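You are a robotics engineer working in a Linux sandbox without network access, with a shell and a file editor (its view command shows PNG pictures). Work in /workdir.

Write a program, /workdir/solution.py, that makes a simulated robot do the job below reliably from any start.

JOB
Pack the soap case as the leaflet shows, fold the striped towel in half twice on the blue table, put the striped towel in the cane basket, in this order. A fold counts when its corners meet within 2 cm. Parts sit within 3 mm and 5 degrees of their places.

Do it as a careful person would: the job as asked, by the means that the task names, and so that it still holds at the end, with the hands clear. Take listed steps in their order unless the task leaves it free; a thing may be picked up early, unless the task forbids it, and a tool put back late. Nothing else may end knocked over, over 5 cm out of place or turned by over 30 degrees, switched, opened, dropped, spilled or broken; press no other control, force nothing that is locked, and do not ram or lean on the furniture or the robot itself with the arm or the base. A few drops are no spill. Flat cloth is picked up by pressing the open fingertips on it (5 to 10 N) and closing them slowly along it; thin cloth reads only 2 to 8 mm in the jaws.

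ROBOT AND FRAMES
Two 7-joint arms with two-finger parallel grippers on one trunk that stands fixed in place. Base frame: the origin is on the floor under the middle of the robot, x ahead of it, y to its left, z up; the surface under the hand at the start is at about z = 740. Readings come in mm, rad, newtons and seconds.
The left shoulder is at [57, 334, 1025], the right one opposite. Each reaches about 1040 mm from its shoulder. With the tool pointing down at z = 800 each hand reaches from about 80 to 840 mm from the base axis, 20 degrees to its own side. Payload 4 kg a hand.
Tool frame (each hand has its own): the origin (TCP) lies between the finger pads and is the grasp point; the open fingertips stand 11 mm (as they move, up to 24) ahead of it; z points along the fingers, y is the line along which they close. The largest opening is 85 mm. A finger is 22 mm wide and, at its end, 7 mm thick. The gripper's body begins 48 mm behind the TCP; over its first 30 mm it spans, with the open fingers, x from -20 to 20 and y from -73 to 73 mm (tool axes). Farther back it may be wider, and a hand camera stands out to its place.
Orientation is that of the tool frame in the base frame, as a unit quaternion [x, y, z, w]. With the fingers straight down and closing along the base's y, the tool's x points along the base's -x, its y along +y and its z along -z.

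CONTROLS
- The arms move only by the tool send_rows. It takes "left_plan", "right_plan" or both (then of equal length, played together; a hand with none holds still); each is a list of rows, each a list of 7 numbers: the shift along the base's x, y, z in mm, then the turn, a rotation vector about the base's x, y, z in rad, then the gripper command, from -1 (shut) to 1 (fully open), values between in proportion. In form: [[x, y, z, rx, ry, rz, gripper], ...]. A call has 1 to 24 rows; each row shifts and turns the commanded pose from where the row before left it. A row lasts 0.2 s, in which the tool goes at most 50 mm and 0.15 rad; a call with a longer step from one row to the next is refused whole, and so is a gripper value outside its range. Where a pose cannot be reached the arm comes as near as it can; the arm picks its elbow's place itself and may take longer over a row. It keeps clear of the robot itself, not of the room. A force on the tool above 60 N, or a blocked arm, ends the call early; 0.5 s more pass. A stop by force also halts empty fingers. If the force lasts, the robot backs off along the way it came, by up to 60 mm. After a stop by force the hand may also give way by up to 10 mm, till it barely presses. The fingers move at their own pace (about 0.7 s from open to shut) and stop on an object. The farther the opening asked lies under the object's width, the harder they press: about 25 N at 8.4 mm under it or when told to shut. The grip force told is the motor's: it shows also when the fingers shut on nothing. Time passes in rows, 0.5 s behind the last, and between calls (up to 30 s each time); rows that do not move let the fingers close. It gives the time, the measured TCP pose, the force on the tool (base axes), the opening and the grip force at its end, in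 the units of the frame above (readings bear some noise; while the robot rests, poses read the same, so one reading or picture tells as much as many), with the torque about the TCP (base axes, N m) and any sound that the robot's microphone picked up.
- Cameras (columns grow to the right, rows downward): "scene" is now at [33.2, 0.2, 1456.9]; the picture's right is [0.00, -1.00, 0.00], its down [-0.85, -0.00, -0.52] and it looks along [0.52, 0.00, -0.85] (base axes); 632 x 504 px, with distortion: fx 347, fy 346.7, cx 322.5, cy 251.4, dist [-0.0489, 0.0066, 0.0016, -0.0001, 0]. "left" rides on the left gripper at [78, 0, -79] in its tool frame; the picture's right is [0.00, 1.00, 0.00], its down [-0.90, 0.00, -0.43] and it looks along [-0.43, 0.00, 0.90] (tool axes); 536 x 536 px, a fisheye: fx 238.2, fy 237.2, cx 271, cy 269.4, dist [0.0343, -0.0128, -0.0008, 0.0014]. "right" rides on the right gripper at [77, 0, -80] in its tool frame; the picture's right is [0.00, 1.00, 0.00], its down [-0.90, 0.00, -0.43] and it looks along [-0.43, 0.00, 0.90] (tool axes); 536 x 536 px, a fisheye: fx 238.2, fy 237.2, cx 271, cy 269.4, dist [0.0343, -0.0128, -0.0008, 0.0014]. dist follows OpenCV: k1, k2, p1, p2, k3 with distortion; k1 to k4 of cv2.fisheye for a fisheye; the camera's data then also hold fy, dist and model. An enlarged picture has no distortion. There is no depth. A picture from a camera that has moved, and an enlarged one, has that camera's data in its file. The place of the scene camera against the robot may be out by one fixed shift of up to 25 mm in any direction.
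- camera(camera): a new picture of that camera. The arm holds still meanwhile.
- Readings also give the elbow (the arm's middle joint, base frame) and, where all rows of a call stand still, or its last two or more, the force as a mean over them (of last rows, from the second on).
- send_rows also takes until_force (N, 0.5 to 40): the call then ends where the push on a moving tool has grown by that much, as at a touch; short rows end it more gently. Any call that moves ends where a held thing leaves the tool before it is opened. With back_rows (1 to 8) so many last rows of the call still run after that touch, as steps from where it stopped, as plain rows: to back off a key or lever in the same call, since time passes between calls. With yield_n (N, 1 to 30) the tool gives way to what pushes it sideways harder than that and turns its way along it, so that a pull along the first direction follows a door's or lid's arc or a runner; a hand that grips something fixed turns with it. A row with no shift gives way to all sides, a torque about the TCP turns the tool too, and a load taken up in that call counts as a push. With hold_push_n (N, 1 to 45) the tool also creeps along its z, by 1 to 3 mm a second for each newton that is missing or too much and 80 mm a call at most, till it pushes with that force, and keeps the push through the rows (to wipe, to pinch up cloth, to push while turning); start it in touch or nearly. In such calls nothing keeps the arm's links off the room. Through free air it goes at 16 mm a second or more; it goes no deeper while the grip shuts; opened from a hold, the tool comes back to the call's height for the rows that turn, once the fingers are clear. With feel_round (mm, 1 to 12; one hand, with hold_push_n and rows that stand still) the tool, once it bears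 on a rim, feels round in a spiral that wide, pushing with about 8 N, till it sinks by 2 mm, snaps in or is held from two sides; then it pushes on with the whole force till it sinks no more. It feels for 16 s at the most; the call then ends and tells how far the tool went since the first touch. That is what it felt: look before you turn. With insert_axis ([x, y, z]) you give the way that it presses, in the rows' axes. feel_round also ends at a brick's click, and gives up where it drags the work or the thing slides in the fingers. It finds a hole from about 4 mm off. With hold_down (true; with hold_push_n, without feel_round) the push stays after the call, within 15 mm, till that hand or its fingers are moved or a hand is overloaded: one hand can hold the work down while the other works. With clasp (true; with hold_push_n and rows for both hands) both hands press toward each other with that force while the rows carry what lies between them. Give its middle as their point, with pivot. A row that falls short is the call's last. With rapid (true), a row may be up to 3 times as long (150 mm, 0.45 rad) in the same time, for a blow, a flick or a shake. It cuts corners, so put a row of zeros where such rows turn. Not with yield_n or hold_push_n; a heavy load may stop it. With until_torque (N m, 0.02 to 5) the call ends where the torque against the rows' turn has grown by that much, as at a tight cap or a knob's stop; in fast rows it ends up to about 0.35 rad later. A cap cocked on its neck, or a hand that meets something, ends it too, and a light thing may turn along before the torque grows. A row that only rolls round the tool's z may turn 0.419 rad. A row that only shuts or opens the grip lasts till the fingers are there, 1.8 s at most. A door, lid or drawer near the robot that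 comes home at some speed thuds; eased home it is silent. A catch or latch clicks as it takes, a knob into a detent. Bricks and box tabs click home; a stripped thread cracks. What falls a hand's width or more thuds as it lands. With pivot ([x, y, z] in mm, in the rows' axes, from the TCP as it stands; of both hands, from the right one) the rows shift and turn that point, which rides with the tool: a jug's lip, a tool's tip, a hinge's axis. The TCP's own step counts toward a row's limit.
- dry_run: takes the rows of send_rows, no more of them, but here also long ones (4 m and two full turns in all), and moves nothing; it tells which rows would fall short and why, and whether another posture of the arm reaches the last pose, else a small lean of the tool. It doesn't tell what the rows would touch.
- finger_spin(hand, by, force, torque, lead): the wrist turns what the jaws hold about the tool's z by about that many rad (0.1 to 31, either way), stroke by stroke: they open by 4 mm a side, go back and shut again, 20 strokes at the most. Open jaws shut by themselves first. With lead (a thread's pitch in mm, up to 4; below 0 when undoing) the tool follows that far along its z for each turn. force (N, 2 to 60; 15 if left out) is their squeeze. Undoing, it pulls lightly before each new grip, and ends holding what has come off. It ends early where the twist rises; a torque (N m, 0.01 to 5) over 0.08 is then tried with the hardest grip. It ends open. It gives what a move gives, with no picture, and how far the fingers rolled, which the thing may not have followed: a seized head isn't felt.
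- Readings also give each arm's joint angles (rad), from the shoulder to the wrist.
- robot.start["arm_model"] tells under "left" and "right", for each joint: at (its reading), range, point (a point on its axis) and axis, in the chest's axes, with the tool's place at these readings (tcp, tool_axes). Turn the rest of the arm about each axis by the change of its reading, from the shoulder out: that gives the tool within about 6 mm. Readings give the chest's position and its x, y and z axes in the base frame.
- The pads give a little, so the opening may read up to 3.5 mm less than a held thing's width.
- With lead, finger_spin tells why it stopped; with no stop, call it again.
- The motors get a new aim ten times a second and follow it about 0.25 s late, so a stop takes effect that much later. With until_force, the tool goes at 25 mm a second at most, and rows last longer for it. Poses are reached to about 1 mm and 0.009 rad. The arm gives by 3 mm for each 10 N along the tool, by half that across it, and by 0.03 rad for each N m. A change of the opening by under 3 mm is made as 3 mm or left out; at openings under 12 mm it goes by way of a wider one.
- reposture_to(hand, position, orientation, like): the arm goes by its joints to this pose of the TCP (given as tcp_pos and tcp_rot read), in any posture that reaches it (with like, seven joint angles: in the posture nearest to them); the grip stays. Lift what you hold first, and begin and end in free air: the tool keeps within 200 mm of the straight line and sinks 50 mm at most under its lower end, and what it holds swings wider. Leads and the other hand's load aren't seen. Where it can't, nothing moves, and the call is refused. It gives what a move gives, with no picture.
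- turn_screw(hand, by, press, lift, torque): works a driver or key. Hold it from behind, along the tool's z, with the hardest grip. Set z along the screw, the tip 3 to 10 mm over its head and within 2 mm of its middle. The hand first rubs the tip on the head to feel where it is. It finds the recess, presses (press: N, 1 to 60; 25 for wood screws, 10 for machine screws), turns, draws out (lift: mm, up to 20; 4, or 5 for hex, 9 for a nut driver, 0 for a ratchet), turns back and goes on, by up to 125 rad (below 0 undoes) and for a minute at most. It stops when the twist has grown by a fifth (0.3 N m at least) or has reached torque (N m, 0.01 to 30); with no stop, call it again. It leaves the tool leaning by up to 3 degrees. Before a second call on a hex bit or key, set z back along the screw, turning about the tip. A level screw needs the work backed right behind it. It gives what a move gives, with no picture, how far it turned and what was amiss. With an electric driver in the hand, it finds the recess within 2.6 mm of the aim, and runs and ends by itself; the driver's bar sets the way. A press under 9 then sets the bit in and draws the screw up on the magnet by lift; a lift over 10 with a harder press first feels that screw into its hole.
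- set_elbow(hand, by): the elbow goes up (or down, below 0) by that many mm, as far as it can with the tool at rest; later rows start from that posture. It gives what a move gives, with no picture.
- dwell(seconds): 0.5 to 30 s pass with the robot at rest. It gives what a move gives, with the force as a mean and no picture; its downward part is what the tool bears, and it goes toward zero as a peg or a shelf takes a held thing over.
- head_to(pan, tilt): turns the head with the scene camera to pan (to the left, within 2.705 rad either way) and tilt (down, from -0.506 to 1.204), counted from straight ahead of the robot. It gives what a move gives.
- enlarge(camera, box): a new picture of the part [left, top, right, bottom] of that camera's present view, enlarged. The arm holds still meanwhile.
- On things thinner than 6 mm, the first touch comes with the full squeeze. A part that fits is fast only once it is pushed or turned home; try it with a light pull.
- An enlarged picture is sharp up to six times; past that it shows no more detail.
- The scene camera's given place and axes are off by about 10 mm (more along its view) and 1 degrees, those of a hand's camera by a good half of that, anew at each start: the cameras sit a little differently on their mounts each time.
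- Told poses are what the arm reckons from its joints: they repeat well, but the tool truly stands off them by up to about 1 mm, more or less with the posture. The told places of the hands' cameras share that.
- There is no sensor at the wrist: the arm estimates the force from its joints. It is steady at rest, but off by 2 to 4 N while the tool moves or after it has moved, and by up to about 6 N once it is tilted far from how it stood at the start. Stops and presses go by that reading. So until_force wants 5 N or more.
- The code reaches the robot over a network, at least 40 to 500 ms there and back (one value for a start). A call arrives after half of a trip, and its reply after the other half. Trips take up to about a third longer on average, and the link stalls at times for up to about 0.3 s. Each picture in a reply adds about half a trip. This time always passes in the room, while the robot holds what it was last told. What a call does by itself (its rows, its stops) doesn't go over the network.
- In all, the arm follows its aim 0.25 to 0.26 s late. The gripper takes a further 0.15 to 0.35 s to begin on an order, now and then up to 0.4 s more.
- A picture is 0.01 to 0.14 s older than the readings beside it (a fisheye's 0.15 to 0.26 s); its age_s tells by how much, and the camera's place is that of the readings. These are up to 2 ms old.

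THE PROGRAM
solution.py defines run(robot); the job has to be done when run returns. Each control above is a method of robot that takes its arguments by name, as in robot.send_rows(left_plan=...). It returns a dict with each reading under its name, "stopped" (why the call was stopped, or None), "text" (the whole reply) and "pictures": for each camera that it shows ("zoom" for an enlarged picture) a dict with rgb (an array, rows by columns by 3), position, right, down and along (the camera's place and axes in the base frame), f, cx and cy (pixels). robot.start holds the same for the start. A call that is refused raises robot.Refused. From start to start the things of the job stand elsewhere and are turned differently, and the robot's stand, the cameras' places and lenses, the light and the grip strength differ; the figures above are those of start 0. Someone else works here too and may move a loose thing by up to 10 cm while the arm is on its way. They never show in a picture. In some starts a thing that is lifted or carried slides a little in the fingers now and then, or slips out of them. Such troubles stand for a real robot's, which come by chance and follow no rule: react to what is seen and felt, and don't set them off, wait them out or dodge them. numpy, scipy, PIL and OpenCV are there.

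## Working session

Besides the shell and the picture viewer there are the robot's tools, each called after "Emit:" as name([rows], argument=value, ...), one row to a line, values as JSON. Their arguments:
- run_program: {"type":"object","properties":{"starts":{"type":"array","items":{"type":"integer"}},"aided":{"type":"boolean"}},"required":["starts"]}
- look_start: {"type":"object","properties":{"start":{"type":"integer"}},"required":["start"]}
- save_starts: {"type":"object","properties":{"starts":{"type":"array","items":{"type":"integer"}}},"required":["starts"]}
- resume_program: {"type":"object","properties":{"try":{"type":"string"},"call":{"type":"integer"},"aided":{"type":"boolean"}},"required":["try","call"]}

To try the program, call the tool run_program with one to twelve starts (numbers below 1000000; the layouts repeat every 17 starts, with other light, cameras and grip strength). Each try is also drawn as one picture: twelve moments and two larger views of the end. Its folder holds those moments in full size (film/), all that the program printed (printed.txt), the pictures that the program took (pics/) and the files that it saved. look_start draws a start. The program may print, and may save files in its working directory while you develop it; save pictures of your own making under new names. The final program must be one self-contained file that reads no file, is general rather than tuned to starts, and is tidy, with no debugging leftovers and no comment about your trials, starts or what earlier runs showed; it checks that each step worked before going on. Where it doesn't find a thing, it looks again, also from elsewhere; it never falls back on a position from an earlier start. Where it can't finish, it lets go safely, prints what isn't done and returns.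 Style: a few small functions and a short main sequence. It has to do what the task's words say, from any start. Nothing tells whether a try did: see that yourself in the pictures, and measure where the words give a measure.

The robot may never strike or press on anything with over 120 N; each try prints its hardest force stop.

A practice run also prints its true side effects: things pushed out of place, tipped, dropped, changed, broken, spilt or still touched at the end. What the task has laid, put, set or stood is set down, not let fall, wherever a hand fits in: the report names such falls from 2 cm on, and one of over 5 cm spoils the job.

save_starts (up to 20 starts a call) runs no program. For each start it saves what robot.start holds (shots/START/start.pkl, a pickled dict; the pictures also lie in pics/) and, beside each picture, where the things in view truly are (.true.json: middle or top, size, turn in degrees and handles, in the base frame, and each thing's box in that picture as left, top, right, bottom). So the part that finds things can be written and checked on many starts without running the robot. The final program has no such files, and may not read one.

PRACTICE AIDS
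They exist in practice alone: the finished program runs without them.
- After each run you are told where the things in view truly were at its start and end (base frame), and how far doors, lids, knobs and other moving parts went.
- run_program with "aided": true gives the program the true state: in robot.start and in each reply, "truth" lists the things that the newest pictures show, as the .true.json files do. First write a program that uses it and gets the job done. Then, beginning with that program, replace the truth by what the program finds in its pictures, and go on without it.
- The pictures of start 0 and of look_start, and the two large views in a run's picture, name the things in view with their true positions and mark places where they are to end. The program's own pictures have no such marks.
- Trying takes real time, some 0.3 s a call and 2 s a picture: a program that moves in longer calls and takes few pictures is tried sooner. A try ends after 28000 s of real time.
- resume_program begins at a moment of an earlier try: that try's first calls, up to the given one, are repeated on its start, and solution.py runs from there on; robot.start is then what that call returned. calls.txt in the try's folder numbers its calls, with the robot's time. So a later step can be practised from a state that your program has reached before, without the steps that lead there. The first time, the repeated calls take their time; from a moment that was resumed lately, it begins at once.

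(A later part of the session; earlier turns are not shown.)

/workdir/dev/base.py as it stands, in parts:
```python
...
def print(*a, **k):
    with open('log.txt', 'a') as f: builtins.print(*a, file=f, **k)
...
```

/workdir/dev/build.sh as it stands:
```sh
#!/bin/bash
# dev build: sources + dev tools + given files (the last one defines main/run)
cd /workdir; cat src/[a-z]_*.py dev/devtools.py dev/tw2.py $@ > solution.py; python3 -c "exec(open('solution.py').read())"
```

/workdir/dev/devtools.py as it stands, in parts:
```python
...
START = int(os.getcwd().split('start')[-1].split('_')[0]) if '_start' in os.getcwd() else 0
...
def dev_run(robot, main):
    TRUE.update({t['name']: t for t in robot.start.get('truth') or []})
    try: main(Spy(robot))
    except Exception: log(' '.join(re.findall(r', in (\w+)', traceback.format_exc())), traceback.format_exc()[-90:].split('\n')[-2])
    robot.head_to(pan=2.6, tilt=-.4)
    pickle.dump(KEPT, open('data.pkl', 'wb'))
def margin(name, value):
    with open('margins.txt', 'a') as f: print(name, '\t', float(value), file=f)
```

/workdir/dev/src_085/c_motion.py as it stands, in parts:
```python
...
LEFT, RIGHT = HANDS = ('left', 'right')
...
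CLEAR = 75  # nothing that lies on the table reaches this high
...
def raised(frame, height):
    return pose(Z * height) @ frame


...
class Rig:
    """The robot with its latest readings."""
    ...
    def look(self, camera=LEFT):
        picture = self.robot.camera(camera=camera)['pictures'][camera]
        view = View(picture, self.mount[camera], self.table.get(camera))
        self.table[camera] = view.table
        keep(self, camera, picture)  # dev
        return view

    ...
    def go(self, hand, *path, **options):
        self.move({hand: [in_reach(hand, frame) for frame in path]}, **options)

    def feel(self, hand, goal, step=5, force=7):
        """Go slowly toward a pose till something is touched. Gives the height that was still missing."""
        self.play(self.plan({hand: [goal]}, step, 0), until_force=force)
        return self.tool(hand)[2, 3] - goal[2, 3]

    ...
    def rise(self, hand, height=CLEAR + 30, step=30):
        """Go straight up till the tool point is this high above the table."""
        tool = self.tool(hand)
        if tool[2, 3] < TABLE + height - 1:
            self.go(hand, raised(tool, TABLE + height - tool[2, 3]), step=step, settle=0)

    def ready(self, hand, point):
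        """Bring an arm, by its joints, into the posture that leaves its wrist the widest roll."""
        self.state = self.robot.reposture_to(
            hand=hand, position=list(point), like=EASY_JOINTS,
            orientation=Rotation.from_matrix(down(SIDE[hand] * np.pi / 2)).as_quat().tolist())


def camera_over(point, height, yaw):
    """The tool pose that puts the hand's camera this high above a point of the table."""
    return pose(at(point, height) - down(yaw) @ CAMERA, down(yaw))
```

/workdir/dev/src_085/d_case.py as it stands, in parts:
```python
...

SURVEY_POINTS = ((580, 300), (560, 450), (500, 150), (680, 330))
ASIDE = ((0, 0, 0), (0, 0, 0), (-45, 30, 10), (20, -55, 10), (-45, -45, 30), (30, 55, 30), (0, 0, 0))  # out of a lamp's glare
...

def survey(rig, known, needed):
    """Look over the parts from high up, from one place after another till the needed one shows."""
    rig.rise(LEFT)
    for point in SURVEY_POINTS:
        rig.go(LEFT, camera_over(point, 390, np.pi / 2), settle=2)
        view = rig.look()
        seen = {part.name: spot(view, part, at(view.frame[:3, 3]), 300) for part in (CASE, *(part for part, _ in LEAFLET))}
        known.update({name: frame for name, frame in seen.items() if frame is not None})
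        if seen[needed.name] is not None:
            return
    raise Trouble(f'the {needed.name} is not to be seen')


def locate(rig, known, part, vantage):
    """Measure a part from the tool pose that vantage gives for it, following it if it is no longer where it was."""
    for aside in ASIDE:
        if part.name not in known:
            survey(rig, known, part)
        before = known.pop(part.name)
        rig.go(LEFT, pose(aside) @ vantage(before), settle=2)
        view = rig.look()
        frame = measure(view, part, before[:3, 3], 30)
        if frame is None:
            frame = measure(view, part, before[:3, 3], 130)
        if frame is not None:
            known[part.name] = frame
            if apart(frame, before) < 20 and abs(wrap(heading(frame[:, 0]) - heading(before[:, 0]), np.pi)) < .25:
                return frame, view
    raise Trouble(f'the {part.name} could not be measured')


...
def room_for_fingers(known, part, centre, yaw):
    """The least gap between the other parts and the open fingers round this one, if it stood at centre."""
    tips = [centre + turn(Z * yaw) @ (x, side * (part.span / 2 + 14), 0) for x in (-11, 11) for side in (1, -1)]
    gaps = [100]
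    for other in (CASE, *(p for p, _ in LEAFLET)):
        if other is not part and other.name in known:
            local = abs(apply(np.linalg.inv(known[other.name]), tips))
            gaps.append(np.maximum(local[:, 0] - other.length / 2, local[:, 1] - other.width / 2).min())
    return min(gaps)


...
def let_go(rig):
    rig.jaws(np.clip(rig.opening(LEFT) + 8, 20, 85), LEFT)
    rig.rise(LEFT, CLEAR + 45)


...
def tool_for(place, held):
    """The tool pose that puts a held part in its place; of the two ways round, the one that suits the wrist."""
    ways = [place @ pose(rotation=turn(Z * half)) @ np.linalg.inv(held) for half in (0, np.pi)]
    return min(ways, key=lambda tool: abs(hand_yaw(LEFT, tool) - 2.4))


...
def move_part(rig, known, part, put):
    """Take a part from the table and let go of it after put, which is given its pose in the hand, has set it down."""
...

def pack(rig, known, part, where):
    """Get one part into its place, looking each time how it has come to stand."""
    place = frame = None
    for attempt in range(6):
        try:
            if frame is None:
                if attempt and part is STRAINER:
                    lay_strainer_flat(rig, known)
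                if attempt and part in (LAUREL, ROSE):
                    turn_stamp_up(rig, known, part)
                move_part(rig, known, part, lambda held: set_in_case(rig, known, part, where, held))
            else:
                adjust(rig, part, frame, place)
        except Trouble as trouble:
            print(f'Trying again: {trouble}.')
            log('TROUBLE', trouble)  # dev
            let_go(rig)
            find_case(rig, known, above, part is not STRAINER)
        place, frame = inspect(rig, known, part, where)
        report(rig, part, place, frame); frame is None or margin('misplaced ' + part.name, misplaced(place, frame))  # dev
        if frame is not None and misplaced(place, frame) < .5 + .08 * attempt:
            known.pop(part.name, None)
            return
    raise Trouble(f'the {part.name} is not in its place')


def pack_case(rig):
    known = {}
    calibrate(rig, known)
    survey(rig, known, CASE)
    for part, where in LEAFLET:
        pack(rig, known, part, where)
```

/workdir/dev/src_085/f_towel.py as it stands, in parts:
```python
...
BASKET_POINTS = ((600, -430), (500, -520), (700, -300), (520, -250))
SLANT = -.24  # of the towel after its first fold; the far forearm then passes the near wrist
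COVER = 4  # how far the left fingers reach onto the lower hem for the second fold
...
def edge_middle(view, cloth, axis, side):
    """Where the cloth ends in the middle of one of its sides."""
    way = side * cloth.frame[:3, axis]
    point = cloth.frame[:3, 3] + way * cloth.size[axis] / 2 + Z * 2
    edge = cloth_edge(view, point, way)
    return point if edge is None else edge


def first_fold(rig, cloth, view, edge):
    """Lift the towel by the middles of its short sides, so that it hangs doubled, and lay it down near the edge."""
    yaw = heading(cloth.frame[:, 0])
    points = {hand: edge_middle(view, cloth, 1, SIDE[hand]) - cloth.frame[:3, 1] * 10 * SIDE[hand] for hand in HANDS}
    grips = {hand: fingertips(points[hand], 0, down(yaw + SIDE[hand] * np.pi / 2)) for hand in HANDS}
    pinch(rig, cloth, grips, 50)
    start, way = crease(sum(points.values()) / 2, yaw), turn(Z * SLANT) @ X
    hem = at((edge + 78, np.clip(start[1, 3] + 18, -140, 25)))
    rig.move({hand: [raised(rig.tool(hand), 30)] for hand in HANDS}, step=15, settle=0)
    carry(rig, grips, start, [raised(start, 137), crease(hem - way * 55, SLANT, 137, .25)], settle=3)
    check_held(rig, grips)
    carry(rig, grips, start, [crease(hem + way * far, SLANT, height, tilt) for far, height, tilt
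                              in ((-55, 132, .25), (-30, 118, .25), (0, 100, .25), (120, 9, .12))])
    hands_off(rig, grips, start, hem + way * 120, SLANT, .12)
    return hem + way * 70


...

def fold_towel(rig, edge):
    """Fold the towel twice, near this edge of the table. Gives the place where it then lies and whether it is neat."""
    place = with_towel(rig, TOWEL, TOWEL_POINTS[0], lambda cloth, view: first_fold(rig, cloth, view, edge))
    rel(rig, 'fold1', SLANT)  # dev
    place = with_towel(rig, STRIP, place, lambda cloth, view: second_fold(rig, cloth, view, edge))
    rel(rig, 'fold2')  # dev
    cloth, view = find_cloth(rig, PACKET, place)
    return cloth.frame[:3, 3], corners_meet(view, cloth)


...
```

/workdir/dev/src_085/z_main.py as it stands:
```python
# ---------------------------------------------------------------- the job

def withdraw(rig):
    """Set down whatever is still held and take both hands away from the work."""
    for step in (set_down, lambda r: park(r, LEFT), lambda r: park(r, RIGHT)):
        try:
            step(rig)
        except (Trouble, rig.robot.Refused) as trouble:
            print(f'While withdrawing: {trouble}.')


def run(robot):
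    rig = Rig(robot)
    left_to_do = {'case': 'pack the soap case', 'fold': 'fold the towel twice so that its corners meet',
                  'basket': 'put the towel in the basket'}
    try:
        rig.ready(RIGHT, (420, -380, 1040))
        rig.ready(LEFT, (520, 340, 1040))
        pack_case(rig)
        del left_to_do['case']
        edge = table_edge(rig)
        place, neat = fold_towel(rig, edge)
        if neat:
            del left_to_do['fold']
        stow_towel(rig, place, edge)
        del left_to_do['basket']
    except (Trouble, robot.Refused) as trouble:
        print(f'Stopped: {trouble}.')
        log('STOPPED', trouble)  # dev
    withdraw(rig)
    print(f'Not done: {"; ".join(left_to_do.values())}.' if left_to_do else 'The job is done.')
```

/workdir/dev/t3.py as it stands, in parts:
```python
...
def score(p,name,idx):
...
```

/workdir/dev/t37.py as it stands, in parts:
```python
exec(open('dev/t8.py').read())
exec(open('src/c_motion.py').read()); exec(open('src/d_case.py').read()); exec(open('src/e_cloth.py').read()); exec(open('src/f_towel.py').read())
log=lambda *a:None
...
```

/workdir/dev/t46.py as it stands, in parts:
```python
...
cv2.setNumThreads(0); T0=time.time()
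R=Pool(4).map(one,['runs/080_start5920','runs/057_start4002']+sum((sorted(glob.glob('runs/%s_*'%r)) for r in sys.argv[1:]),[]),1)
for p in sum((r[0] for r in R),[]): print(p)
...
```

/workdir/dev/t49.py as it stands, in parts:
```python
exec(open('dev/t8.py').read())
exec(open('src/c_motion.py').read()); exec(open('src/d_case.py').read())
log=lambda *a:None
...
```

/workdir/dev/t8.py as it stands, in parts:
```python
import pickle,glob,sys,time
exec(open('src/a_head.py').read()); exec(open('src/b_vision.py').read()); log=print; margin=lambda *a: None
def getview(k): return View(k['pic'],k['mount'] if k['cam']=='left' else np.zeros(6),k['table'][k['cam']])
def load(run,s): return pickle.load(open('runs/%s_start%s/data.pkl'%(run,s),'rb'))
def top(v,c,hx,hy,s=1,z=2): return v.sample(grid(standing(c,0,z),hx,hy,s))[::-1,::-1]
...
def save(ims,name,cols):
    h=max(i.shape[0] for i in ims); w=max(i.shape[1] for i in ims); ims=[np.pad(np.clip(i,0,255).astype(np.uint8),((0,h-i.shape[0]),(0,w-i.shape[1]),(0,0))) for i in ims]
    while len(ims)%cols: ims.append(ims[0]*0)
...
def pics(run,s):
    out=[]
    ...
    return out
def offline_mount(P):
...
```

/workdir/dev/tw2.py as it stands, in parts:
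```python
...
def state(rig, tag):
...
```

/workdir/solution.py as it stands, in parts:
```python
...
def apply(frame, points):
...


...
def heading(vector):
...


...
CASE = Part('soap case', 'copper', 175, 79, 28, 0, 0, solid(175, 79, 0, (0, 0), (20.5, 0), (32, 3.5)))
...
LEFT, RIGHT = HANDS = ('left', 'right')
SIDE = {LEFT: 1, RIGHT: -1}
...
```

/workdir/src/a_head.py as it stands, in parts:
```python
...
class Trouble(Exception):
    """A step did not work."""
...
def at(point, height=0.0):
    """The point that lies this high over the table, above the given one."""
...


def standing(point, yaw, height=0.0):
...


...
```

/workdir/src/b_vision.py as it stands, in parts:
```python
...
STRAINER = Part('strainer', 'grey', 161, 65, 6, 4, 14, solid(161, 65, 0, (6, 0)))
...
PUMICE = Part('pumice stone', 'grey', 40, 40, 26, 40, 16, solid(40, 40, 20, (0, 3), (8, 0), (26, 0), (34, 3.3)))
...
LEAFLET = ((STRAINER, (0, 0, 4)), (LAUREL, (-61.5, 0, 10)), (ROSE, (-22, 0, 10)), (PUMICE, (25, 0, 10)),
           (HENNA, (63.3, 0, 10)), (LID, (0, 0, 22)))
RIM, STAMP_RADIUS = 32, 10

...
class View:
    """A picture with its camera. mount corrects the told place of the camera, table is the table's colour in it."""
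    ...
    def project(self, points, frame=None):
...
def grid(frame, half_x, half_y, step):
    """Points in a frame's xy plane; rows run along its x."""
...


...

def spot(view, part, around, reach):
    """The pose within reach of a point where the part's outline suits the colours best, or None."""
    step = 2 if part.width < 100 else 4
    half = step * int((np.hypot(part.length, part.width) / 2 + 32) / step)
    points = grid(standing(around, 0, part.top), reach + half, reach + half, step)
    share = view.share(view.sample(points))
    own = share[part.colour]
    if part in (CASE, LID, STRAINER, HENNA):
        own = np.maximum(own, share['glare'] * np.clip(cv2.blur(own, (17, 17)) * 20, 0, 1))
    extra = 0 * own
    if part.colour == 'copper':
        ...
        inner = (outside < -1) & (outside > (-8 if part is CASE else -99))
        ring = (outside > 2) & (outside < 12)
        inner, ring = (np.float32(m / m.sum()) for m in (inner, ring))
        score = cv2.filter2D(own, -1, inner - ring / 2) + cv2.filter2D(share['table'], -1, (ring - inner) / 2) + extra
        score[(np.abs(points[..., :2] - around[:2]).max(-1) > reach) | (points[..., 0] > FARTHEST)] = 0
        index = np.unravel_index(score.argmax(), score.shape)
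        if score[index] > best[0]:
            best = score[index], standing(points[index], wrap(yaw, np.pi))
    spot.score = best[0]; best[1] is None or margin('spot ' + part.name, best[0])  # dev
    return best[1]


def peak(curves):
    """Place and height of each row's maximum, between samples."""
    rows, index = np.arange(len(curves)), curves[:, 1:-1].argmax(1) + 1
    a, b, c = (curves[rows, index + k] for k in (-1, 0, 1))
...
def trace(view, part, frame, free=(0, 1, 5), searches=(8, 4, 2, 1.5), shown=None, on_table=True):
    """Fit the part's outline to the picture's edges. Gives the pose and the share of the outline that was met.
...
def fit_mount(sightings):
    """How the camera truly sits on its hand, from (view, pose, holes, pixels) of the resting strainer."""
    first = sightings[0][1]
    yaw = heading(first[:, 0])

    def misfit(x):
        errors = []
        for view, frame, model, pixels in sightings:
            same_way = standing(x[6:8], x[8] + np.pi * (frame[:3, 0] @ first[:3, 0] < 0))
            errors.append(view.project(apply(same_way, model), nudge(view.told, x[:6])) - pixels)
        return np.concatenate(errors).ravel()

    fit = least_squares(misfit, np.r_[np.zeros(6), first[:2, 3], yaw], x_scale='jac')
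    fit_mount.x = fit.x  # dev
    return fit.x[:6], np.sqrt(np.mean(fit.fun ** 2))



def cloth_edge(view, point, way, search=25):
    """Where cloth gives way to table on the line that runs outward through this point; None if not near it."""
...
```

```bash
cd /workdir && python3 - <<'E'
p='src/f_towel.py'; s=open(p).read()
def rep(a,b):
    global s
    assert s.count(a)==1,(a,s.count(a)); s=s.replace(a,b)
rep("def first_fold(rig, cloth, view, edge):","def first_fold(rig, cloth, view, edge, case):")
rep("""    yaw = heading(cloth.frame[:, 0])
    points = {hand: edge_middle(view, cloth, 1, SIDE[hand]) - cloth.frame[:3, 1] * 10 * SIDE[hand] for hand in HANDS}
""","""    yaw, along = heading(cloth.frame[:, 0]), cloth.frame[:3, 1]
    points = {hand: edge_middle(view, cloth, 1, SIDE[hand]) - along * 10 * SIDE[hand] for hand in HANDS}
    points[LEFT] -= along * np.clip(KNUCKLES - np.min((apply(case, CASE.hull) - points[LEFT]) @ along), 0, 12)
""")
rep("SLANT = -.24","KNUCKLES = 23  # the room that the closing fingers need between their middle and the soap case\nSLANT = -.24")
rep("def fold_towel(rig, edge):","def fold_towel(rig, edge, case):")
rep("first_fold(rig, cloth, view, edge))","first_fold(rig, cloth, view, edge, case))")
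open(p,'w').write(s)
p='src/d_case.py'; s=open(p).read()
rep("def pack_case(rig):\n","def pack_case(rig):\n    \"\"\"Pack the parts in the leaflet's order. Gives the pose of the closed case.\"\"\"\n")
rep("        pack(rig, known, part, where)\n","        pack(rig, known, part, where)\n    return known[CASE.name]\n")
open(p,'w').write(s)
p='src/z_main.py'; s=open(p).read()
rep("        pack_case(rig)\n","        case = pack_case(rig)\n")
rep("fold_towel(rig, edge)","fold_towel(rig, edge, case)")
open(p,'w').write(s)
E
dev/final.sh; cp solution.py dev/final_087.py; rm -rf dev/src_087; cp -r src dev/src_087; python3 -c "print([(s,s%17) for s in (5794,5811,5828,5788,5805,5786)])"
```

```text
 1431  9227 68585 solution.py
[(5794, 14), (5811, 14), (5828, 14), (5788, 8), (5805, 8), (5786, 6)]
```

Emit:
run_program(starts=[5794,5811,5828,5845,5788,5786])

```text
start 5794: the program ran to its end; ended at 370 s after 184 calls; force stops 0; side effects: none; picture: runs/087_start5794/film.png
truly, at the start (base frame, mm): copper soap case middle [592.0, 254.0, 756.0], turned -84.0 degrees; soap strainer middle [454.0, 246.0, 761.0], turned -87.0 degrees; laurel soap middle [557.0, 419.0, 757.0], turned 50.0 degrees; rose soap middle [572.0, 507.0, 757.0], turned -144.0 degrees; pumice stone middle [659.0, 467.0, 757.0], turned 88.0 degrees; henna pot middle [437.0, 391.0, 757.0], turned 78.0 degrees; copper case lid middle [754.0, 284.0, 769.0], turned -83.0 degrees; striped towel middle [599.0, -44.0, 741.0], its own corners [[452.0, 162.0, 741.0], [460.0, -239.0, 741.0], [737.0, -244.0, 741.0], [729.0, 157.0, 741.0]], 100% lying open; blue table top [750.0, -20.0, 740.0], turned -90.0 degrees; hamam basket top [732.0, -414.0, 745.0], turned -101.0 degrees
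truly, at the end (base frame, mm): copper soap case middle [597.0, 250.0, 756.0], turned -85.0 degrees; soap strainer middle [597.0, 250.0, 765.0], turned -85.0 degrees; laurel soap middle [591.0, 310.0, 767.0], turned 95.0 degrees; copper case lid middle [597.0, 250.0, 791.0], turned -85.0 degrees; striped towel middle [735.0, -412.0, 750.0], its own corners [[651.0, -324.0, 746.0], [652.0, -342.0, 750.0], [646.0, -340.0, 748.0], [649.0, -337.0, 748.0]], 28% lying open; blue table top [750.0, -20.0, 740.0], turned -90.0 degrees; hamam basket top [732.0, -414.0, 745.0], turned -101.0 degrees; cane basket middle [732.0, -414.0, 760.0], turned -101.0 degrees
The job is done.

start 5811: the program ran to its end; ended at 425 s after 223 calls; force stops 0; side effects: none; picture: runs/087_start5811/film.png
truly, at the start (base frame, mm): copper soap case middle [592.0, 254.0, 756.0], turned -84.0 degrees; soap strainer middle [454.0, 246.0, 761.0], turned -87.0 degrees; laurel soap middle [557.0, 419.0, 757.0], turned 50.0 degrees; rose soap middle [572.0, 507.0, 757.0], turned -144.0 degrees; pumice stone middle [659.0, 467.0, 757.0], turned 88.0 degrees; henna pot middle [437.0, 391.0, 757.0], turned 78.0 degrees; copper case lid middle [754.0, 284.0, 769.0], turned -83.0 degrees; striped towel middle [599.0, -44.0, 741.0], its own corners [[452.0, 162.0, 741.0], [460.0, -239.0, 741.0], [737.0, -244.0, 741.0], [729.0, 157.0, 741.0]], 100% lying open; blue table top [750.0, -20.0, 740.0], turned -90.0 degrees; hamam basket top [732.0, -414.0, 745.0], turned -101.0 degrees
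truly, at the end (base frame, mm): copper soap case middle [595.0, 252.0, 756.0], turned -84.0 degrees; soap strainer middle [595.0, 251.0, 765.0], turned -84.0 degrees; laurel soap middle [589.0, 313.0, 767.0], turned 96.0 degrees; copper case lid middle [596.0, 251.0, 791.0], turned -84.0 degrees; striped towel middle [741.0, -403.0, 750.0], its own corners [[652.0, -322.0, 746.0], [655.0, -334.0, 751.0], [654.0, -326.0, 749.0], [652.0, -330.0, 748.0]], 27% lying open; blue table top [750.0, -20.0, 740.0], turned -90.0 degrees; hamam basket top [732.0, -414.0, 745.0], turned -101.0 degrees; cane basket middle [732.0, -414.0, 760.0], turned -101.0 degrees
Trying again: the lid has slipped out.
Trying again: the soap case has moved.
The job is done.

start 5828: the program ran to its end; ended at 375 s after 186 calls; force stops 0; side effects: none; picture: runs/087_start5828/film.png
truly, at the start (base frame, mm): copper soap case middle [592.0, 254.0, 756.0], turned -84.0 degrees; soap strainer middle [454.0, 245.0, 761.0], turned -87.0 degrees; laurel soap middle [557.0, 419.0, 757.0], turned 50.0 degrees; rose soap middle [572.0, 507.0, 757.0], turned -144.0 degrees; pumice stone middle [659.0, 466.0, 757.0], turned 87.0 degrees; henna pot middle [437.0, 390.0, 757.0], turned 78.0 degrees; copper case lid middle [754.0, 284.0, 769.0], turned -83.0 degrees; striped towel middle [599.0, -44.0, 741.0], its own corners [[452.0, 162.0, 741.0], [460.0, -239.0, 741.0], [737.0, -244.0, 741.0], [729.0, 157.0, 741.0]], 100% lying open; blue table top [750.0, -20.0, 740.0], turned -90.0 degrees; hamam basket top [732.0, -415.0, 745.0], turned -101.0 degrees
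truly, at the end (base frame, mm): copper soap case middle [596.0, 250.0, 756.0], turned -84.0 degrees; soap strainer middle [597.0, 250.0, 765.0], turned -84.0 degrees; laurel soap middle [591.0, 312.0, 767.0], turned 96.0 degrees; copper case lid middle [596.0, 250.0, 791.0], turned -84.0 degrees; striped towel middle [738.0, -408.0, 750.0], its own corners [[648.0, -326.0, 746.0], [655.0, -340.0, 751.0], [651.0, -331.0, 749.0], [648.0, -339.0, 748.0]], 27% lying open; blue table top [750.0, -20.0, 740.0], turned -90.0 degrees; hamam basket top [732.0, -415.0, 745.0], turned -101.0 degrees; cane basket middle [732.0, -415.0, 760.0], turned -101.0 degrees
The job is done.

start 5845: the program ran to its end; ended at 511 s after 254 calls; force stops 0; side effects: none; picture: runs/087_start5845/film.png
truly, at the start (base frame, mm): copper soap case middle [592.0, 254.0, 756.0], turned -84.0 degrees; soap strainer middle [454.0, 245.0, 761.0], turned -87.0 degrees; laurel soap middle [557.0, 419.0, 757.0], turned 50.0 degrees; rose soap middle [572.0, 507.0, 757.0], turned -144.0 degrees; pumice stone middle [659.0, 466.0, 757.0], turned 87.0 degrees; henna pot middle [437.0, 390.0, 757.0], turned 78.0 degrees; copper case lid middle [754.0, 284.0, 769.0], turned -83.0 degrees; striped towel middle [599.0, -44.0, 741.0], its own corners [[452.0, 162.0, 741.0], [460.0, -239.0, 741.0], [737.0, -244.0, 741.0], [729.0, 157.0, 741.0]], 100% lying open; blue table top [750.0, -20.0, 740.0], turned -90.0 degrees; hamam basket top [732.0, -415.0, 745.0], turned -101.0 degrees
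truly, at the end (base frame, mm): copper soap case middle [592.0, 254.0, 756.0], turned -84.0 degrees; soap strainer middle [592.0, 254.0, 765.0], turned -85.0 degrees; laurel soap middle [585.0, 316.0, 767.0], turned 96.0 degrees; rose soap middle [589.0, 276.0, 767.0], turned -85.0 degrees; pumice stone middle [647.0, 550.0, 757.0], turned 86.0 degrees; henna pot middle [437.0, 390.0, 757.0], turned 78.0 degrees; copper case lid middle [754.0, 284.0, 769.0], turned -83.0 degrees; striped towel middle [599.0, -44.0, 741.0], its own corners [[452.0, 162.0, 741.0], [460.0, -239.0, 741.0], [737.0, -244.0, 741.0], [729.0, 157.0, 741.0]], 100% lying open; blue table top [750.0, -20.0, 740.0], turned -90.0 degrees; hamam basket top [732.0, -415.0, 745.0], turned -101.0 degrees; cane basket middle [732.0, -415.0, 760.0], turned -101.0 degrees
Trying again: the pumice stone is not in the jaws.
Trying again: the pumice stone could not be measured.
Trying again: the pumice stone could not be measured.
Trying again: the pumice stone could not be measured.
Trying again: the pumice stone could not be measured.
Trying again: the pumice stone could not be measured.
Stopped: the pumice stone is not in its place.
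Not done: pack the soap case; fold the towel twice so that its corners meet; put the towel in the basket.

start 5788: the program ran to its end; ended at 376 s after 217 calls; force stops 0; side effects: none; picture: runs/087_start5788/film.png
truly, at the start (base frame, mm): copper soap case middle [539.0, 154.0, 756.0], turned -87.0 degrees; soap strainer middle [435.0, 165.0, 761.0], turned -97.0 degrees; laurel soap middle [749.0, 412.0, 757.0], turned -21.0 degrees; rose soap middle [604.0, 386.0, 757.0], turned 101.0 degrees; pumice stone middle [540.0, 321.0, 757.0], turned -22.0 degrees; henna pot middle [666.0, 335.0, 757.0], turned 7.0 degrees; copper case lid middle [674.0, 178.0, 769.0], turned -83.0 degrees; striped towel middle [560.0, -150.0, 741.0], its own corners [[393.0, 40.0, 741.0], [441.0, -358.0, 741.0], [718.0, -335.0, 741.0], [669.0, 63.0, 741.0]], 100% lying open; blue table top [700.0, -120.0, 740.0], turned -90.0 degrees; hamam basket top [581.0, -533.0, 745.0], turned -73.0 degrees; leaflet middle [882.0, 113.0, 873.0], turned -97.0 degrees
truly, at the end (base frame, mm): copper soap case middle [542.0, 150.0, 756.0], turned -87.0 degrees; soap strainer middle [543.0, 150.0, 765.0], turned -87.0 degrees; rose soap middle [541.0, 171.0, 767.0], turned 92.0 degrees; pumice stone middle [544.0, 126.0, 767.0], turned -32.0 degrees; henna pot middle [545.0, 86.0, 767.0], turned -4.0 degrees; copper case lid middle [543.0, 150.0, 791.0], turned -87.0 degrees; striped towel middle [586.0, -521.0, 750.0], its own corners [[470.0, -486.0, 746.0], [481.0, -490.0, 751.0], [477.0, -483.0, 748.0], [475.0, -494.0, 748.0]], 27% lying open; blue table top [700.0, -120.0, 740.0], turned -90.0 degrees; hamam basket top [581.0, -533.0, 745.0], turned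 -73.0 degrees; cane basket middle [581.0, -533.0, 760.0], turned -73.0 degrees
The job is done.

start 5786: the program ran to its end; ended at 380 s after 203 calls; force stops 0; side effects: none; picture: runs/087_start5786/film.png
truly, at the start (base frame, mm): copper soap case middle [564.0, 241.0, 756.0], turned -85.0 degrees; soap strainer middle [410.0, 264.0, 761.0], turned -81.0 degrees; laurel soap middle [720.0, 509.0, 757.0], turned 87.0 degrees; rose soap middle [678.0, 423.0, 757.0], turned 146.0 degrees; pumice stone middle [522.0, 394.0, 757.0], turned 14.0 degrees; henna pot middle [439.0, 457.0, 757.0], turned 161.0 degrees; copper case lid middle [727.0, 264.0, 769.0], turned -77.0 degrees; striped towel middle [563.0, -69.0, 741.0], its own corners [[407.0, 130.0, 741.0], [433.0, -270.0, 741.0], [710.0, -263.0, 741.0], [685.0, 137.0, 741.0]], 100% lying open; blue table top [700.0, -20.0, 740.0], turned -90.0 degrees; hamam basket top [618.0, -430.0, 745.0], turned -64.0 degrees
truly, at the end (base frame, mm): copper soap case middle [567.0, 238.0, 756.0], turned -85.0 degrees; soap strainer middle [567.0, 237.0, 765.0], turned -85.0 degrees; pumice stone middle [569.0, 214.0, 767.0], turned 6.0 degrees; copper case lid middle [568.0, 237.0, 791.0], turned -85.0 degrees; striped towel middle [627.0, -425.0, 750.0], its own corners [[511.0, -410.0, 746.0], [519.0, -410.0, 751.0], [512.0, -402.0, 748.0], [514.0, -415.0, 748.0]], 27% lying open; blue table top [700.0, -20.0, 740.0], turned -90.0 degrees; hamam basket top [618.0, -430.0, 745.0], turned -64.0 degrees; cane basket middle [618.0, -430.0, 760.0], turned -64.0 degrees
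Trying again: the strainer has slipped out.
The job is done.
```

```bash
cd /workdir && cat > dev/t51.py <<'E'
exec(open('dev/t8.py').read())
exec(open('src/c_motion.py').read()); exec(open('src/d_case.py').read())
log=lambda *a:None
r,s=sys.argv[1:3]; P=pics(r,s); m,t=offline_mount(P); c=np.array([647,550,740.]); ims=[]
for p in P:
    if not p['name'].endswith('left') or not 80<=int(p['name'][:3])<=135: continue
    v=View(p,m,t); f=spot(v,PUMICE,c,30); sc=spot.score; met=m2=None; g=spot(v,PUMICE,at(v.frame[:3,3]),300)
    if f is not None: f,met=trace(v,PUMICE,f); m2=trace(v,PUMICE,f,searches=(2,1.5),on_table=False)[1]
    print(p['name'],np.round(p['position']),None if f is None else f[:2,3].round(1),round(float(sc),2),met,m2,None if g is None else g[:2,3].round())
    if np.linalg.norm(v.frame[:2,3]-c[:2])<150 and len(ims)<10:
        im=np.ascontiguousarray(top(v,c,70,70,.6,20)); cv2.putText(im,p['name'],(5,14),0,.45,(255,255,0),1); ims.append(im)
save(ims,'a1.png',5)
E
python3 dev/t51.py 087 5845
```

```text
089_left [592. 256. 950.] None 0.75 None None None
091_left [593. 231. 930.] None 0.75 None None [405. 163.]
093_left [675. 392. 923.] None 0.75 None None [744. 570.]
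097_left [ 581.  300. 1130.] [649.8 571.5] 0.79 0.50625 0.4625 [395. 104.]
100_left [412.  29. 923.] None 0.75 None None None
103_left [ 580.  302. 1130.] [650.6 557.8] 0.78 0.31875 0.53125 [478. 153.]
106_left [450. 108. 933.] None 0.75 None None [477. -12.]
108_left [ 579.  301. 1130.] [649.4 571.3] 0.77 0.46875 0.54375 [396. 106.]
111_left [433. -25. 932.] None 0.75 None None None
113_left [ 579.  302. 1132.] [650.8 569.9] 0.78 0.58125 0.6125 [395. 105.]
116_left [368. -14. 952.] None 0.75 None None None
118_left [ 581.  302. 1130.] [651.6 572.9] 0.78 0.50625 0.4625 [477. 153.]
121_left [525. 133. 953.] None 0.75 None None [398. -11.]
123_left [ 579.  300. 1131.] [649.3 569.8] 0.77 0.5125 0.58125 [477. 154.]
126_left [495.  80. 922.] None 0.75 None None [394. -41.]
130_left [591. 258. 950.] None 0.75 None None [697. 151.]
132_left [594. 230. 931.] None 0.75 None None [406. 162.]
134_left [ 579.  301. 1131.] [650.4 571.3] 0.78 0.55 0.50625 [396. 104.]Traceback (most recent call last):
  File "/workdir/dev/t51.py", line 12, in <module>
    save(ims,'a1.png',5)
    ~~~~^^^^^^^^^^^^^^^^
  File "<string>", line 8, in save
ValueError: max() iterable argument is empty
```

View /workdir/my/a1.png

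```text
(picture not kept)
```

```bash
cd /workdir && cat > dev/t51.py <<'E'
exec(open('dev/t8.py').read())
exec(open('src/c_motion.py').read()); exec(open('src/d_case.py').read())
log=lambda *a:None
r,s=sys.argv[1:3]; P=pics(r,s); m,t=offline_mount(P); ims=[]
for p in P:
    if p['name'] not in ('018_left','093_left','097_left'): continue
    v=View(p,m,t); g=spot(v,PUMICE,at(v.frame[:3,3]),300); print(p['name'],g[:2,3],spot.score)
    im=np.ascontiguousarray(v.rgb); cv2.circle(im,tuple(np.int32(v.project(g[:3,3]+Z*26))),22,(0,255,0),1); ims.append(im)
save(ims,'a1.png',3)
E
python3 dev/t51.py 087 5845
```

```text
093_left [743.63509782 569.96801165] 0.7747936
097_left [394.77858025 103.70946268] 0.7806239
```

View /workdir/my/a1.png

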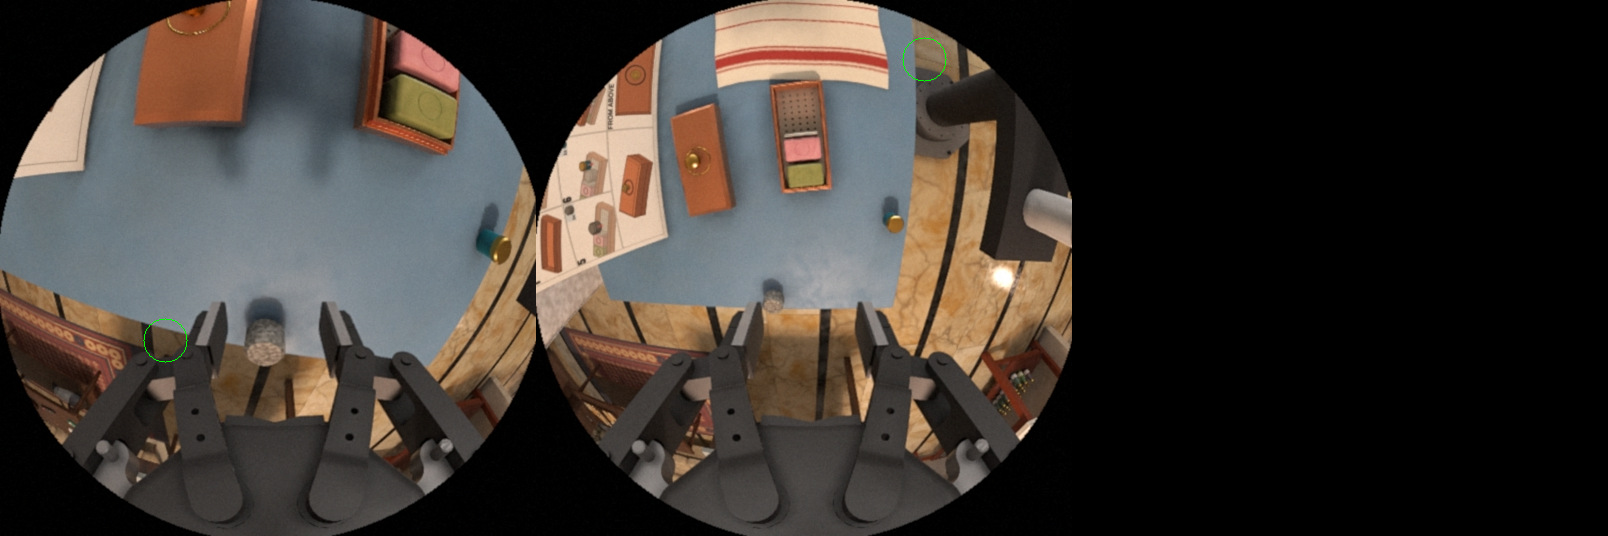

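```bash
cd /workdir && cat > dev/t52.py <<'E'
exec(open('dev/t8.py').read().replace("exec(open('src/b_vision.py').read())","exec(open('src/b_vision.py').read().replace('.95 if part is STRAINER else .75','.01').replace('        index = np.unravel_index(score.argmax(), score.shape)','        if MASK is not None: score[np.linalg.norm(points[..., :2]-MASK[:2],axis=-1)<max(60,part.length/2)]=0\\n        index = np.unravel_index(score.argmax(), score.shape)'))"))
log=lambda *a:None
from multiprocessing import Pool
PARTS=(CASE,*(p for p,_ in LEAFLET))
def one(d):
    global MASK
    f=sorted(glob.glob(d+'/pics/*_left.png'))[1]; p=json.load(open(f[:-3]+'json')); p['rgb']=cv2.imread(f)[...,::-1].copy(); v=View(p); out=[]
    for part in PARTS:
        MASK=None; g=spot(v,part,at(v.frame[:3,3]),300); s=spot.score; MASK=g[:3,3]; spot(v,part,at(v.frame[:3,3]),300); out.append((s,spot.score))
    return out
cv2.setNumThreads(0); T0=time.time()
D=sum((sorted(glob.glob('runs/%s_*'%r)) for r in sys.argv[1:]),[])
R=np.array(Pool(4).map(one,D,1))
for i,part in enumerate(PARTS): print(part.name,'best',np.sort(R[:,i,0])[:5].round(2),np.median(R[:,i,0]).round(2),'second',np.sort(R[:,i,1])[-5:].round(2))
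print(len(D),time.time()-T0)
E
ls runs | cut -d_ -f1 | uniq -c | tail -16 | tr '\n' ' '; timeout 570 python3 dev/t52.py 085 087 074 075
```

```text
      1 072       1 073      12 074       1 075      12 076       1 077       1 078       1 079       6 080       8 081       6 082       5 083       6 084      12 085       1 086       6 087 multiprocessing.pool.RemoteTraceback: 
"""
Traceback (most recent call last):
  File "/workdir/dev/t52.py", line 7, in one
    f=sorted(glob.glob(d+'/pics/*_left.png'))[1]; p=json.load(open(f[:-3]+'json')); p['rgb']=cv2.imread(f)[...,::-1].copy(); v=View(p); out=[]
      ~~~~~~~~~~~~~~~~~~~~~~~~~~~~~~~~~~~~~~~^^^
IndexError: list index out of range
"""

The above exception was the direct cause of the following exception:

Traceback (most recent call last):
  File "/workdir/dev/t52.py", line 13, in <module>
    R=np.array(Pool(4).map(one,D,1))
               ~~~~~~~~~~~^^^^^^^^^
IndexError: list index out of range
```

```bash
cd /workdir && ls runs/074_start5748/pics | head -5; ls runs/075*/pics | head; timeout 570 python3 dev/t52.py 085 087 074 076 2>&1 | tail -9
```

```text
000_left.json
000_left.png
000_right.json
000_right.png
000_scene.json
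000_left.json
000_left.png
000_right.json
000_right.png
000_scene.json
000_scene.png
soap case best [0.78 0.91 0.94 0.94 0.97] 1.12 second [0.8  0.81 0.82 0.82 0.82]
strainer best [1.16 1.17 1.18 1.18 1.19] 1.25 second [0.87 0.87 0.87 0.88 0.9 ]
laurel soap best [1.03 1.14 1.15 1.18 1.18] 1.26 second [0.6  0.61 0.63 0.63 0.65]
rose soap best [0.98 1.02 1.05 1.08 1.09] 1.2 second [0.58 0.58 0.58 0.59 0.62]
pumice stone best [0.97 0.97 1.   1.   1.01] 1.14 second [0.94 0.94 0.94 0.94 0.94]
henna pot best [0.71 0.78 0.86 0.86 0.95] 1.1 second [0.76 0.77 0.77 0.78 0.82]
lid best [1.17 1.18 1.18 1.21 1.24] 1.28 second [0.72 0.72 0.73 0.75 0.76]
42 196.95908856391907
```

```bash
cd /workdir && python3 - <<'E'
def rep(a,b):
    global s
    assert s.count(a)==1,(a,s.count(a)); s=s.replace(a,b)
p='src/b_vision.py'; s=open(p).read()
rep('''def spot(view, part, around, reach):
    """The pose within reach of a point where the part's outline suits the colours best, or None."""
''','''def match(view, part, around, reach):
    """How well the part's outline suits the colours at best, within reach of a point, and its pose there or None."""
''')
rep('''margin('spot ' + part.name, best[0])  # dev
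    return best[1]
''','''margin('spot ' + part.name, best[0])  # dev
    return best


def spot(view, part, around, reach):
    return match(view, part, around, reach)[1]
''')
rep("RIM, STAMP_RADIUS = 32, 10","PARTS = (CASE, *(part for part, _ in LEAFLET))\nRIM, STAMP_RADIUS = 32, 10")
rep("    return fit.x[:6], np.sqrt(np.mean(fit.fun ** 2))\n\n\n\n","    return fit.x[:6], np.sqrt(np.mean(fit.fun ** 2))\n\n\n")
open(p,'w').write(s)
p='src/d_case.py'; s=open(p).read()
rep("SURVEY_POINTS = ((580, 300), (560, 450), (500, 150), (680, 330))","SURVEY_POINTS = ((580, 300), (560, 450), (500, 150), (680, 330), (620, 550))")
old=s[s.index("def survey("):s.index("def locate(")]
rep(old,'''def survey(rig, known, needed):
    """Look over the parts from high up, from one place after another till the needed one shows clearly."""
    scores = {}
    rig.rise(LEFT)
    for point in SURVEY_POINTS:
        rig.go(LEFT, camera_over(point, 390, np.pi / 2), settle=2)
        view = rig.look()
        for part in PARTS:
            score, frame = match(view, part, at(view.frame[:3, 3]), 300)
            if frame is not None and score > scores.get(part.name, 0):
                scores[part.name], known[part.name] = score, frame
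        log('   survey', needed.name, round(float(scores.get(needed.name, 0)), 2), needed.name in known and known[needed.name][:2, 3].round())  # dev
        if scores.get(needed.name, 0) > 1:
            return
    if needed.name not in scores:
        raise Trouble(f'the {needed.name} is not to be seen')


''')
rep("    for other in (CASE, *(p for p, _ in LEAFLET)):","    for other in PARTS:")
open(p,'w').write(s)
E
cat dev/m17.py | head -30; ls dev/m1[0-6].py; cat > dev/m20.py <<'E'
real_run = run
def run(robot): dev_run(robot, real_run)
E
dev/build.sh dev/m20.py
```

```text
plain_pack = pack
def pack(rig, known, part, where):
    soap = (LAUREL, ROSE)[START % 2]
    if part is soap:
        for k in range(1 + START // 2 % 3):
            try: move_part(rig, known, soap, lambda held: tip_over(rig, known, soap, held))
            except Trouble as t: log('setup', t); let_go(rig)
        def somewhere(held):
            f = np.array(origin) @ pose(rotation=turn(Z * np.pi * (START // 6 % 2))); known[soap.name] = f; g = tool_for(f, held)
            rig.go(LEFT, raised(g, CLEAR), raised(g, 20), step=30); rig.feel(LEFT, raised(g, -3))
        try: move_part(rig, known, soap, somewhere)
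        except Trouble as t: log('setup', t); let_go(rig)
        log('SETUP tilt', truth(rig, soap.name)['tilt'], rig.state['time'])
        try: turn_stamp_up(rig, known, soap)
        except Trouble as t: log('UP failed', t); let_go(rig)
        log('UP', rig.state['time'])
    if part is STRAINER: origin[:] = locate(rig, known, soap, above)[0]
    plain_pack(rig, known, part, where)
origin = np.eye(4)
whole = run
def run(robot): dev_run(robot, whole)
dev/m10.py
dev/m11.py
dev/m12.py
dev/m13.py
dev/m14.py
dev/m15.py
dev/m16.py
```

Emit:
run_program(starts=[5845], aided=true)

```text
start 5845: the program ran to its end; ended at 353 s after 212 calls; force stops 0; side effects: none; picture: runs/088_start5845/film.png
truly, at the start (base frame, mm): copper soap case middle [592.0, 254.0, 756.0], turned -84.0 degrees; soap strainer middle [454.0, 245.0, 761.0], turned -87.0 degrees; laurel soap middle [557.0, 419.0, 757.0], turned 50.0 degrees; rose soap middle [572.0, 507.0, 757.0], turned -144.0 degrees; pumice stone middle [659.0, 466.0, 757.0], turned 87.0 degrees; henna pot middle [437.0, 390.0, 757.0], turned 78.0 degrees; copper case lid middle [754.0, 284.0, 769.0], turned -83.0 degrees; striped towel middle [599.0, -44.0, 741.0], its own corners [[452.0, 162.0, 741.0], [460.0, -239.0, 741.0], [737.0, -244.0, 741.0], [729.0, 157.0, 741.0]], 100% lying open; blue table top [750.0, -20.0, 740.0], turned -90.0 degrees; hamam basket top [732.0, -415.0, 745.0], turned -101.0 degrees
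truly, at the end (base frame, mm): copper soap case middle [595.0, 250.0, 756.0], turned -85.0 degrees; laurel soap middle [588.0, 312.0, 767.0], turned 96.0 degrees; copper case lid middle [596.0, 250.0, 791.0], turned -85.0 degrees; striped towel middle [741.0, -410.0, 750.0], its own corners [[653.0, -328.0, 746.0], [660.0, -337.0, 751.0], [659.0, -328.0, 748.0], [654.0, -337.0, 748.0]], 27% lying open; hamam basket top [732.0, -415.0, 745.0], turned -101.0 degrees; cane basket middle [732.0, -415.0, 760.0], turned -101.0 degrees
Trying again: the laurel soap is not in the jaws.
The job is done.
```

```bash
cd /workdir && python3 - <<'E'
exec(open('dev/t8.py').read())
exec(open('src/c_motion.py').read()); exec(open('src/d_case.py').read())
log=lambda *a:None
m,t=offline_mount(pics('087','5845'))
open('dev/m21.py','w').write('''
def main(robot):
    rig = Rig(robot); rig.mount[LEFT] = np.array(%r); rig.table[LEFT] = np.array(%r)
    known = {CASE.name: standing((592, 254), np.radians(-84)), PUMICE.name: standing((659, 466), 0)}
    pack(rig, known, *LEAFLET[3]); log('PACKED', rig.state['time'])
def run(robot): dev_run(robot, main)
'''%(m.tolist(),t.tolist()))
E
sed -n 82,92p runs/087_start5845/calls.txt | tr '\n' ';'; dev/build.sh dev/m21.py
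```

```text
82 135.3 s send_rows;83 135.5 s camera;84 142.1 s send_rows;85 142.2 s camera;86 144.7 s send_rows;87 144.8 s camera;88 152.0 s send_rows;89 152.1 s camera;90 155.2 s send_rows;91 155.3 s camera;92 162.1 s send_rows;
```

Emit:
resume_program(try="087_start5845", call=89, aided=true)

```text
start 5845: the program ran to its end; ended at 215 s after 29 calls; force stops 0; side effects: none; picture: runs/089_start5845/film.png
truly, at the start (base frame, mm): copper soap case middle [592.0, 254.0, 756.0], turned -84.0 degrees; soap strainer middle [454.0, 245.0, 761.0], turned -87.0 degrees; laurel soap middle [557.0, 419.0, 757.0], turned 50.0 degrees; rose soap middle [572.0, 507.0, 757.0], turned -144.0 degrees; pumice stone middle [659.0, 466.0, 757.0], turned 87.0 degrees; henna pot middle [437.0, 390.0, 757.0], turned 78.0 degrees; copper case lid middle [754.0, 284.0, 769.0], turned -83.0 degrees; striped towel middle [599.0, -44.0, 741.0], its own corners [[452.0, 162.0, 741.0], [460.0, -239.0, 741.0], [737.0, -244.0, 741.0], [729.0, 157.0, 741.0]], 100% lying open; blue table top [750.0, -20.0, 740.0], turned -90.0 degrees; hamam basket top [732.0, -415.0, 745.0], turned -101.0 degrees
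truly, at the end (base frame, mm): copper soap case middle [592.0, 254.0, 756.0], turned -84.0 degrees; soap strainer middle [592.0, 254.0, 765.0], turned -85.0 degrees; laurel soap middle [586.0, 316.0, 767.0], turned 96.0 degrees; rose soap middle [589.0, 276.0, 767.0], turned -85.0 degrees; pumice stone middle [594.0, 231.0, 767.0], turned 79.0 degrees; henna pot middle [437.0, 390.0, 757.0], turned 78.0 degrees; copper case lid middle [754.0, 284.0, 769.0], turned -83.0 degrees; striped towel middle [599.0, -44.0, 741.0], its own corners [[452.0, 162.0, 741.0], [460.0, -239.0, 741.0], [737.0, -244.0, 741.0], [729.0, 157.0, 741.0]], 100% lying open; blue table top [750.0, -20.0, 740.0], turned -90.0 degrees; hamam basket top [732.0, -415.0, 745.0], turned -101.0 degrees; leaflet middle [945.0, 206.0, 873.0], turned -91.0 degrees; cane basket middle [732.0, -415.0, 760.0], turned -101.0 degrees
```

```bash
cd /workdir && cp dev/final_085.py solution.py; cat runs/089_start5845/log.txt | cut -c1-160
```

```text
   survey pumice stone 0.78 [396. 104.]
   survey pumice stone 1.0 [646. 549.]
   survey pumice stone 1.0 [646. 549.]
   survey pumice stone 1.0 [646. 549.]
   survey pumice stone 1.18 [648. 550.]
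191 pick pumice stone  true[-0.9 -0.3]
   grip 39.7 26.7 [0.7 0.3 0.1]
200 case soap case  true[-1.1  1.5] moved[-3.2 -1.3] -0.43
   in hand [-0.8  0.  -0. ] [0. 0. 0.] 0.71 true [-0.9  0.6 -0.4] tilt 0
   down (0, 0) missing 0.1 [0.1 0.6] []
   case met 0.98 1.6
212 case soap case  true[-1.3  0.5] moved[-0.1 -1. ] -0.02
   holes under 2
   top 0.72 0.89
   => pumice stone [-1.  0.  0.] 0.33 true [23.1 -0.2] foot 750 yaw -17 tilt 0
PACKED 211.6
```

```bash
cd /workdir && cat > dev/m22.py <<'E'
plain_pack = pack
def pack(rig, known, part, where):
    rng = np.random.default_rng(START * 7 + len(part.name)); top = TRUE['blue table']['top']; front, left = top[0] - 350, top[1] + 600
    towel = np.array(TRUE['striped towel']['own_corners'])[:, 1].max()
    old = locate(rig, known, part, above)[0]; best = (1e9, None); mode = (START + len(part.name)) % 3
    for _ in range(3000):
        yaw = heading(old[:, 0]) + rng.uniform(-.5, .5); f = standing(old[:3, 3] + np.r_[rng.uniform(-150, 150, 2), 0], yaw)
        foot = apply(f, grid(np.eye(4), part.length / 2, part.width / 2, min(part.length, part.width) / 4).reshape(-1, 3) if part.length != part.width else part.hull)
        d = (foot[:, 0].min() - front, left - foot[:, 1].max(), foot[:, 1].min() - towel); gaps = [99]
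        for o in PARTS:
            if o is not part and o.name in known:
                l = abs(apply(np.linalg.inv(known[o.name]), foot)); gaps.append(np.maximum(l[:, 0] - o.length / 2, l[:, 1] - o.width / 2).min())
        if min(d) > 5 and min(gaps) > 28 and foot[:, 0].max() < top[0] + 85:
            c = min(d[mode], min(d) + 15)
            if c < best[0]: best = c, f, np.round(d)
    def somewhere(held):
        g = tool_for(best[1], held); rig.go(LEFT, raised(g, CLEAR), raised(g, 20), step=30); rig.feel(LEFT, raised(g, -3))
    if best[1] is not None:
        try: move_part(rig, known, part, somewhere)
        except Trouble as t: log('setup', t); let_go(rig)
        log('SETUP', part.name, best[1][:2, 3].round(), best[2], rig.state['time'])
    known[part.name] = old
    plain_pack(rig, known, part, where); log('PACKED', part.name, rig.state['time'])
def main(robot):
    rig = Rig(robot)
    rig.ready(RIGHT, (420, -380, 1040)); rig.ready(LEFT, (520, 340, 1040)); pack_case(rig); log('ALL DONE')
def run(robot): dev_run(robot, main)
E
dev/build.sh dev/m22.py
```

```text
(no output)
```

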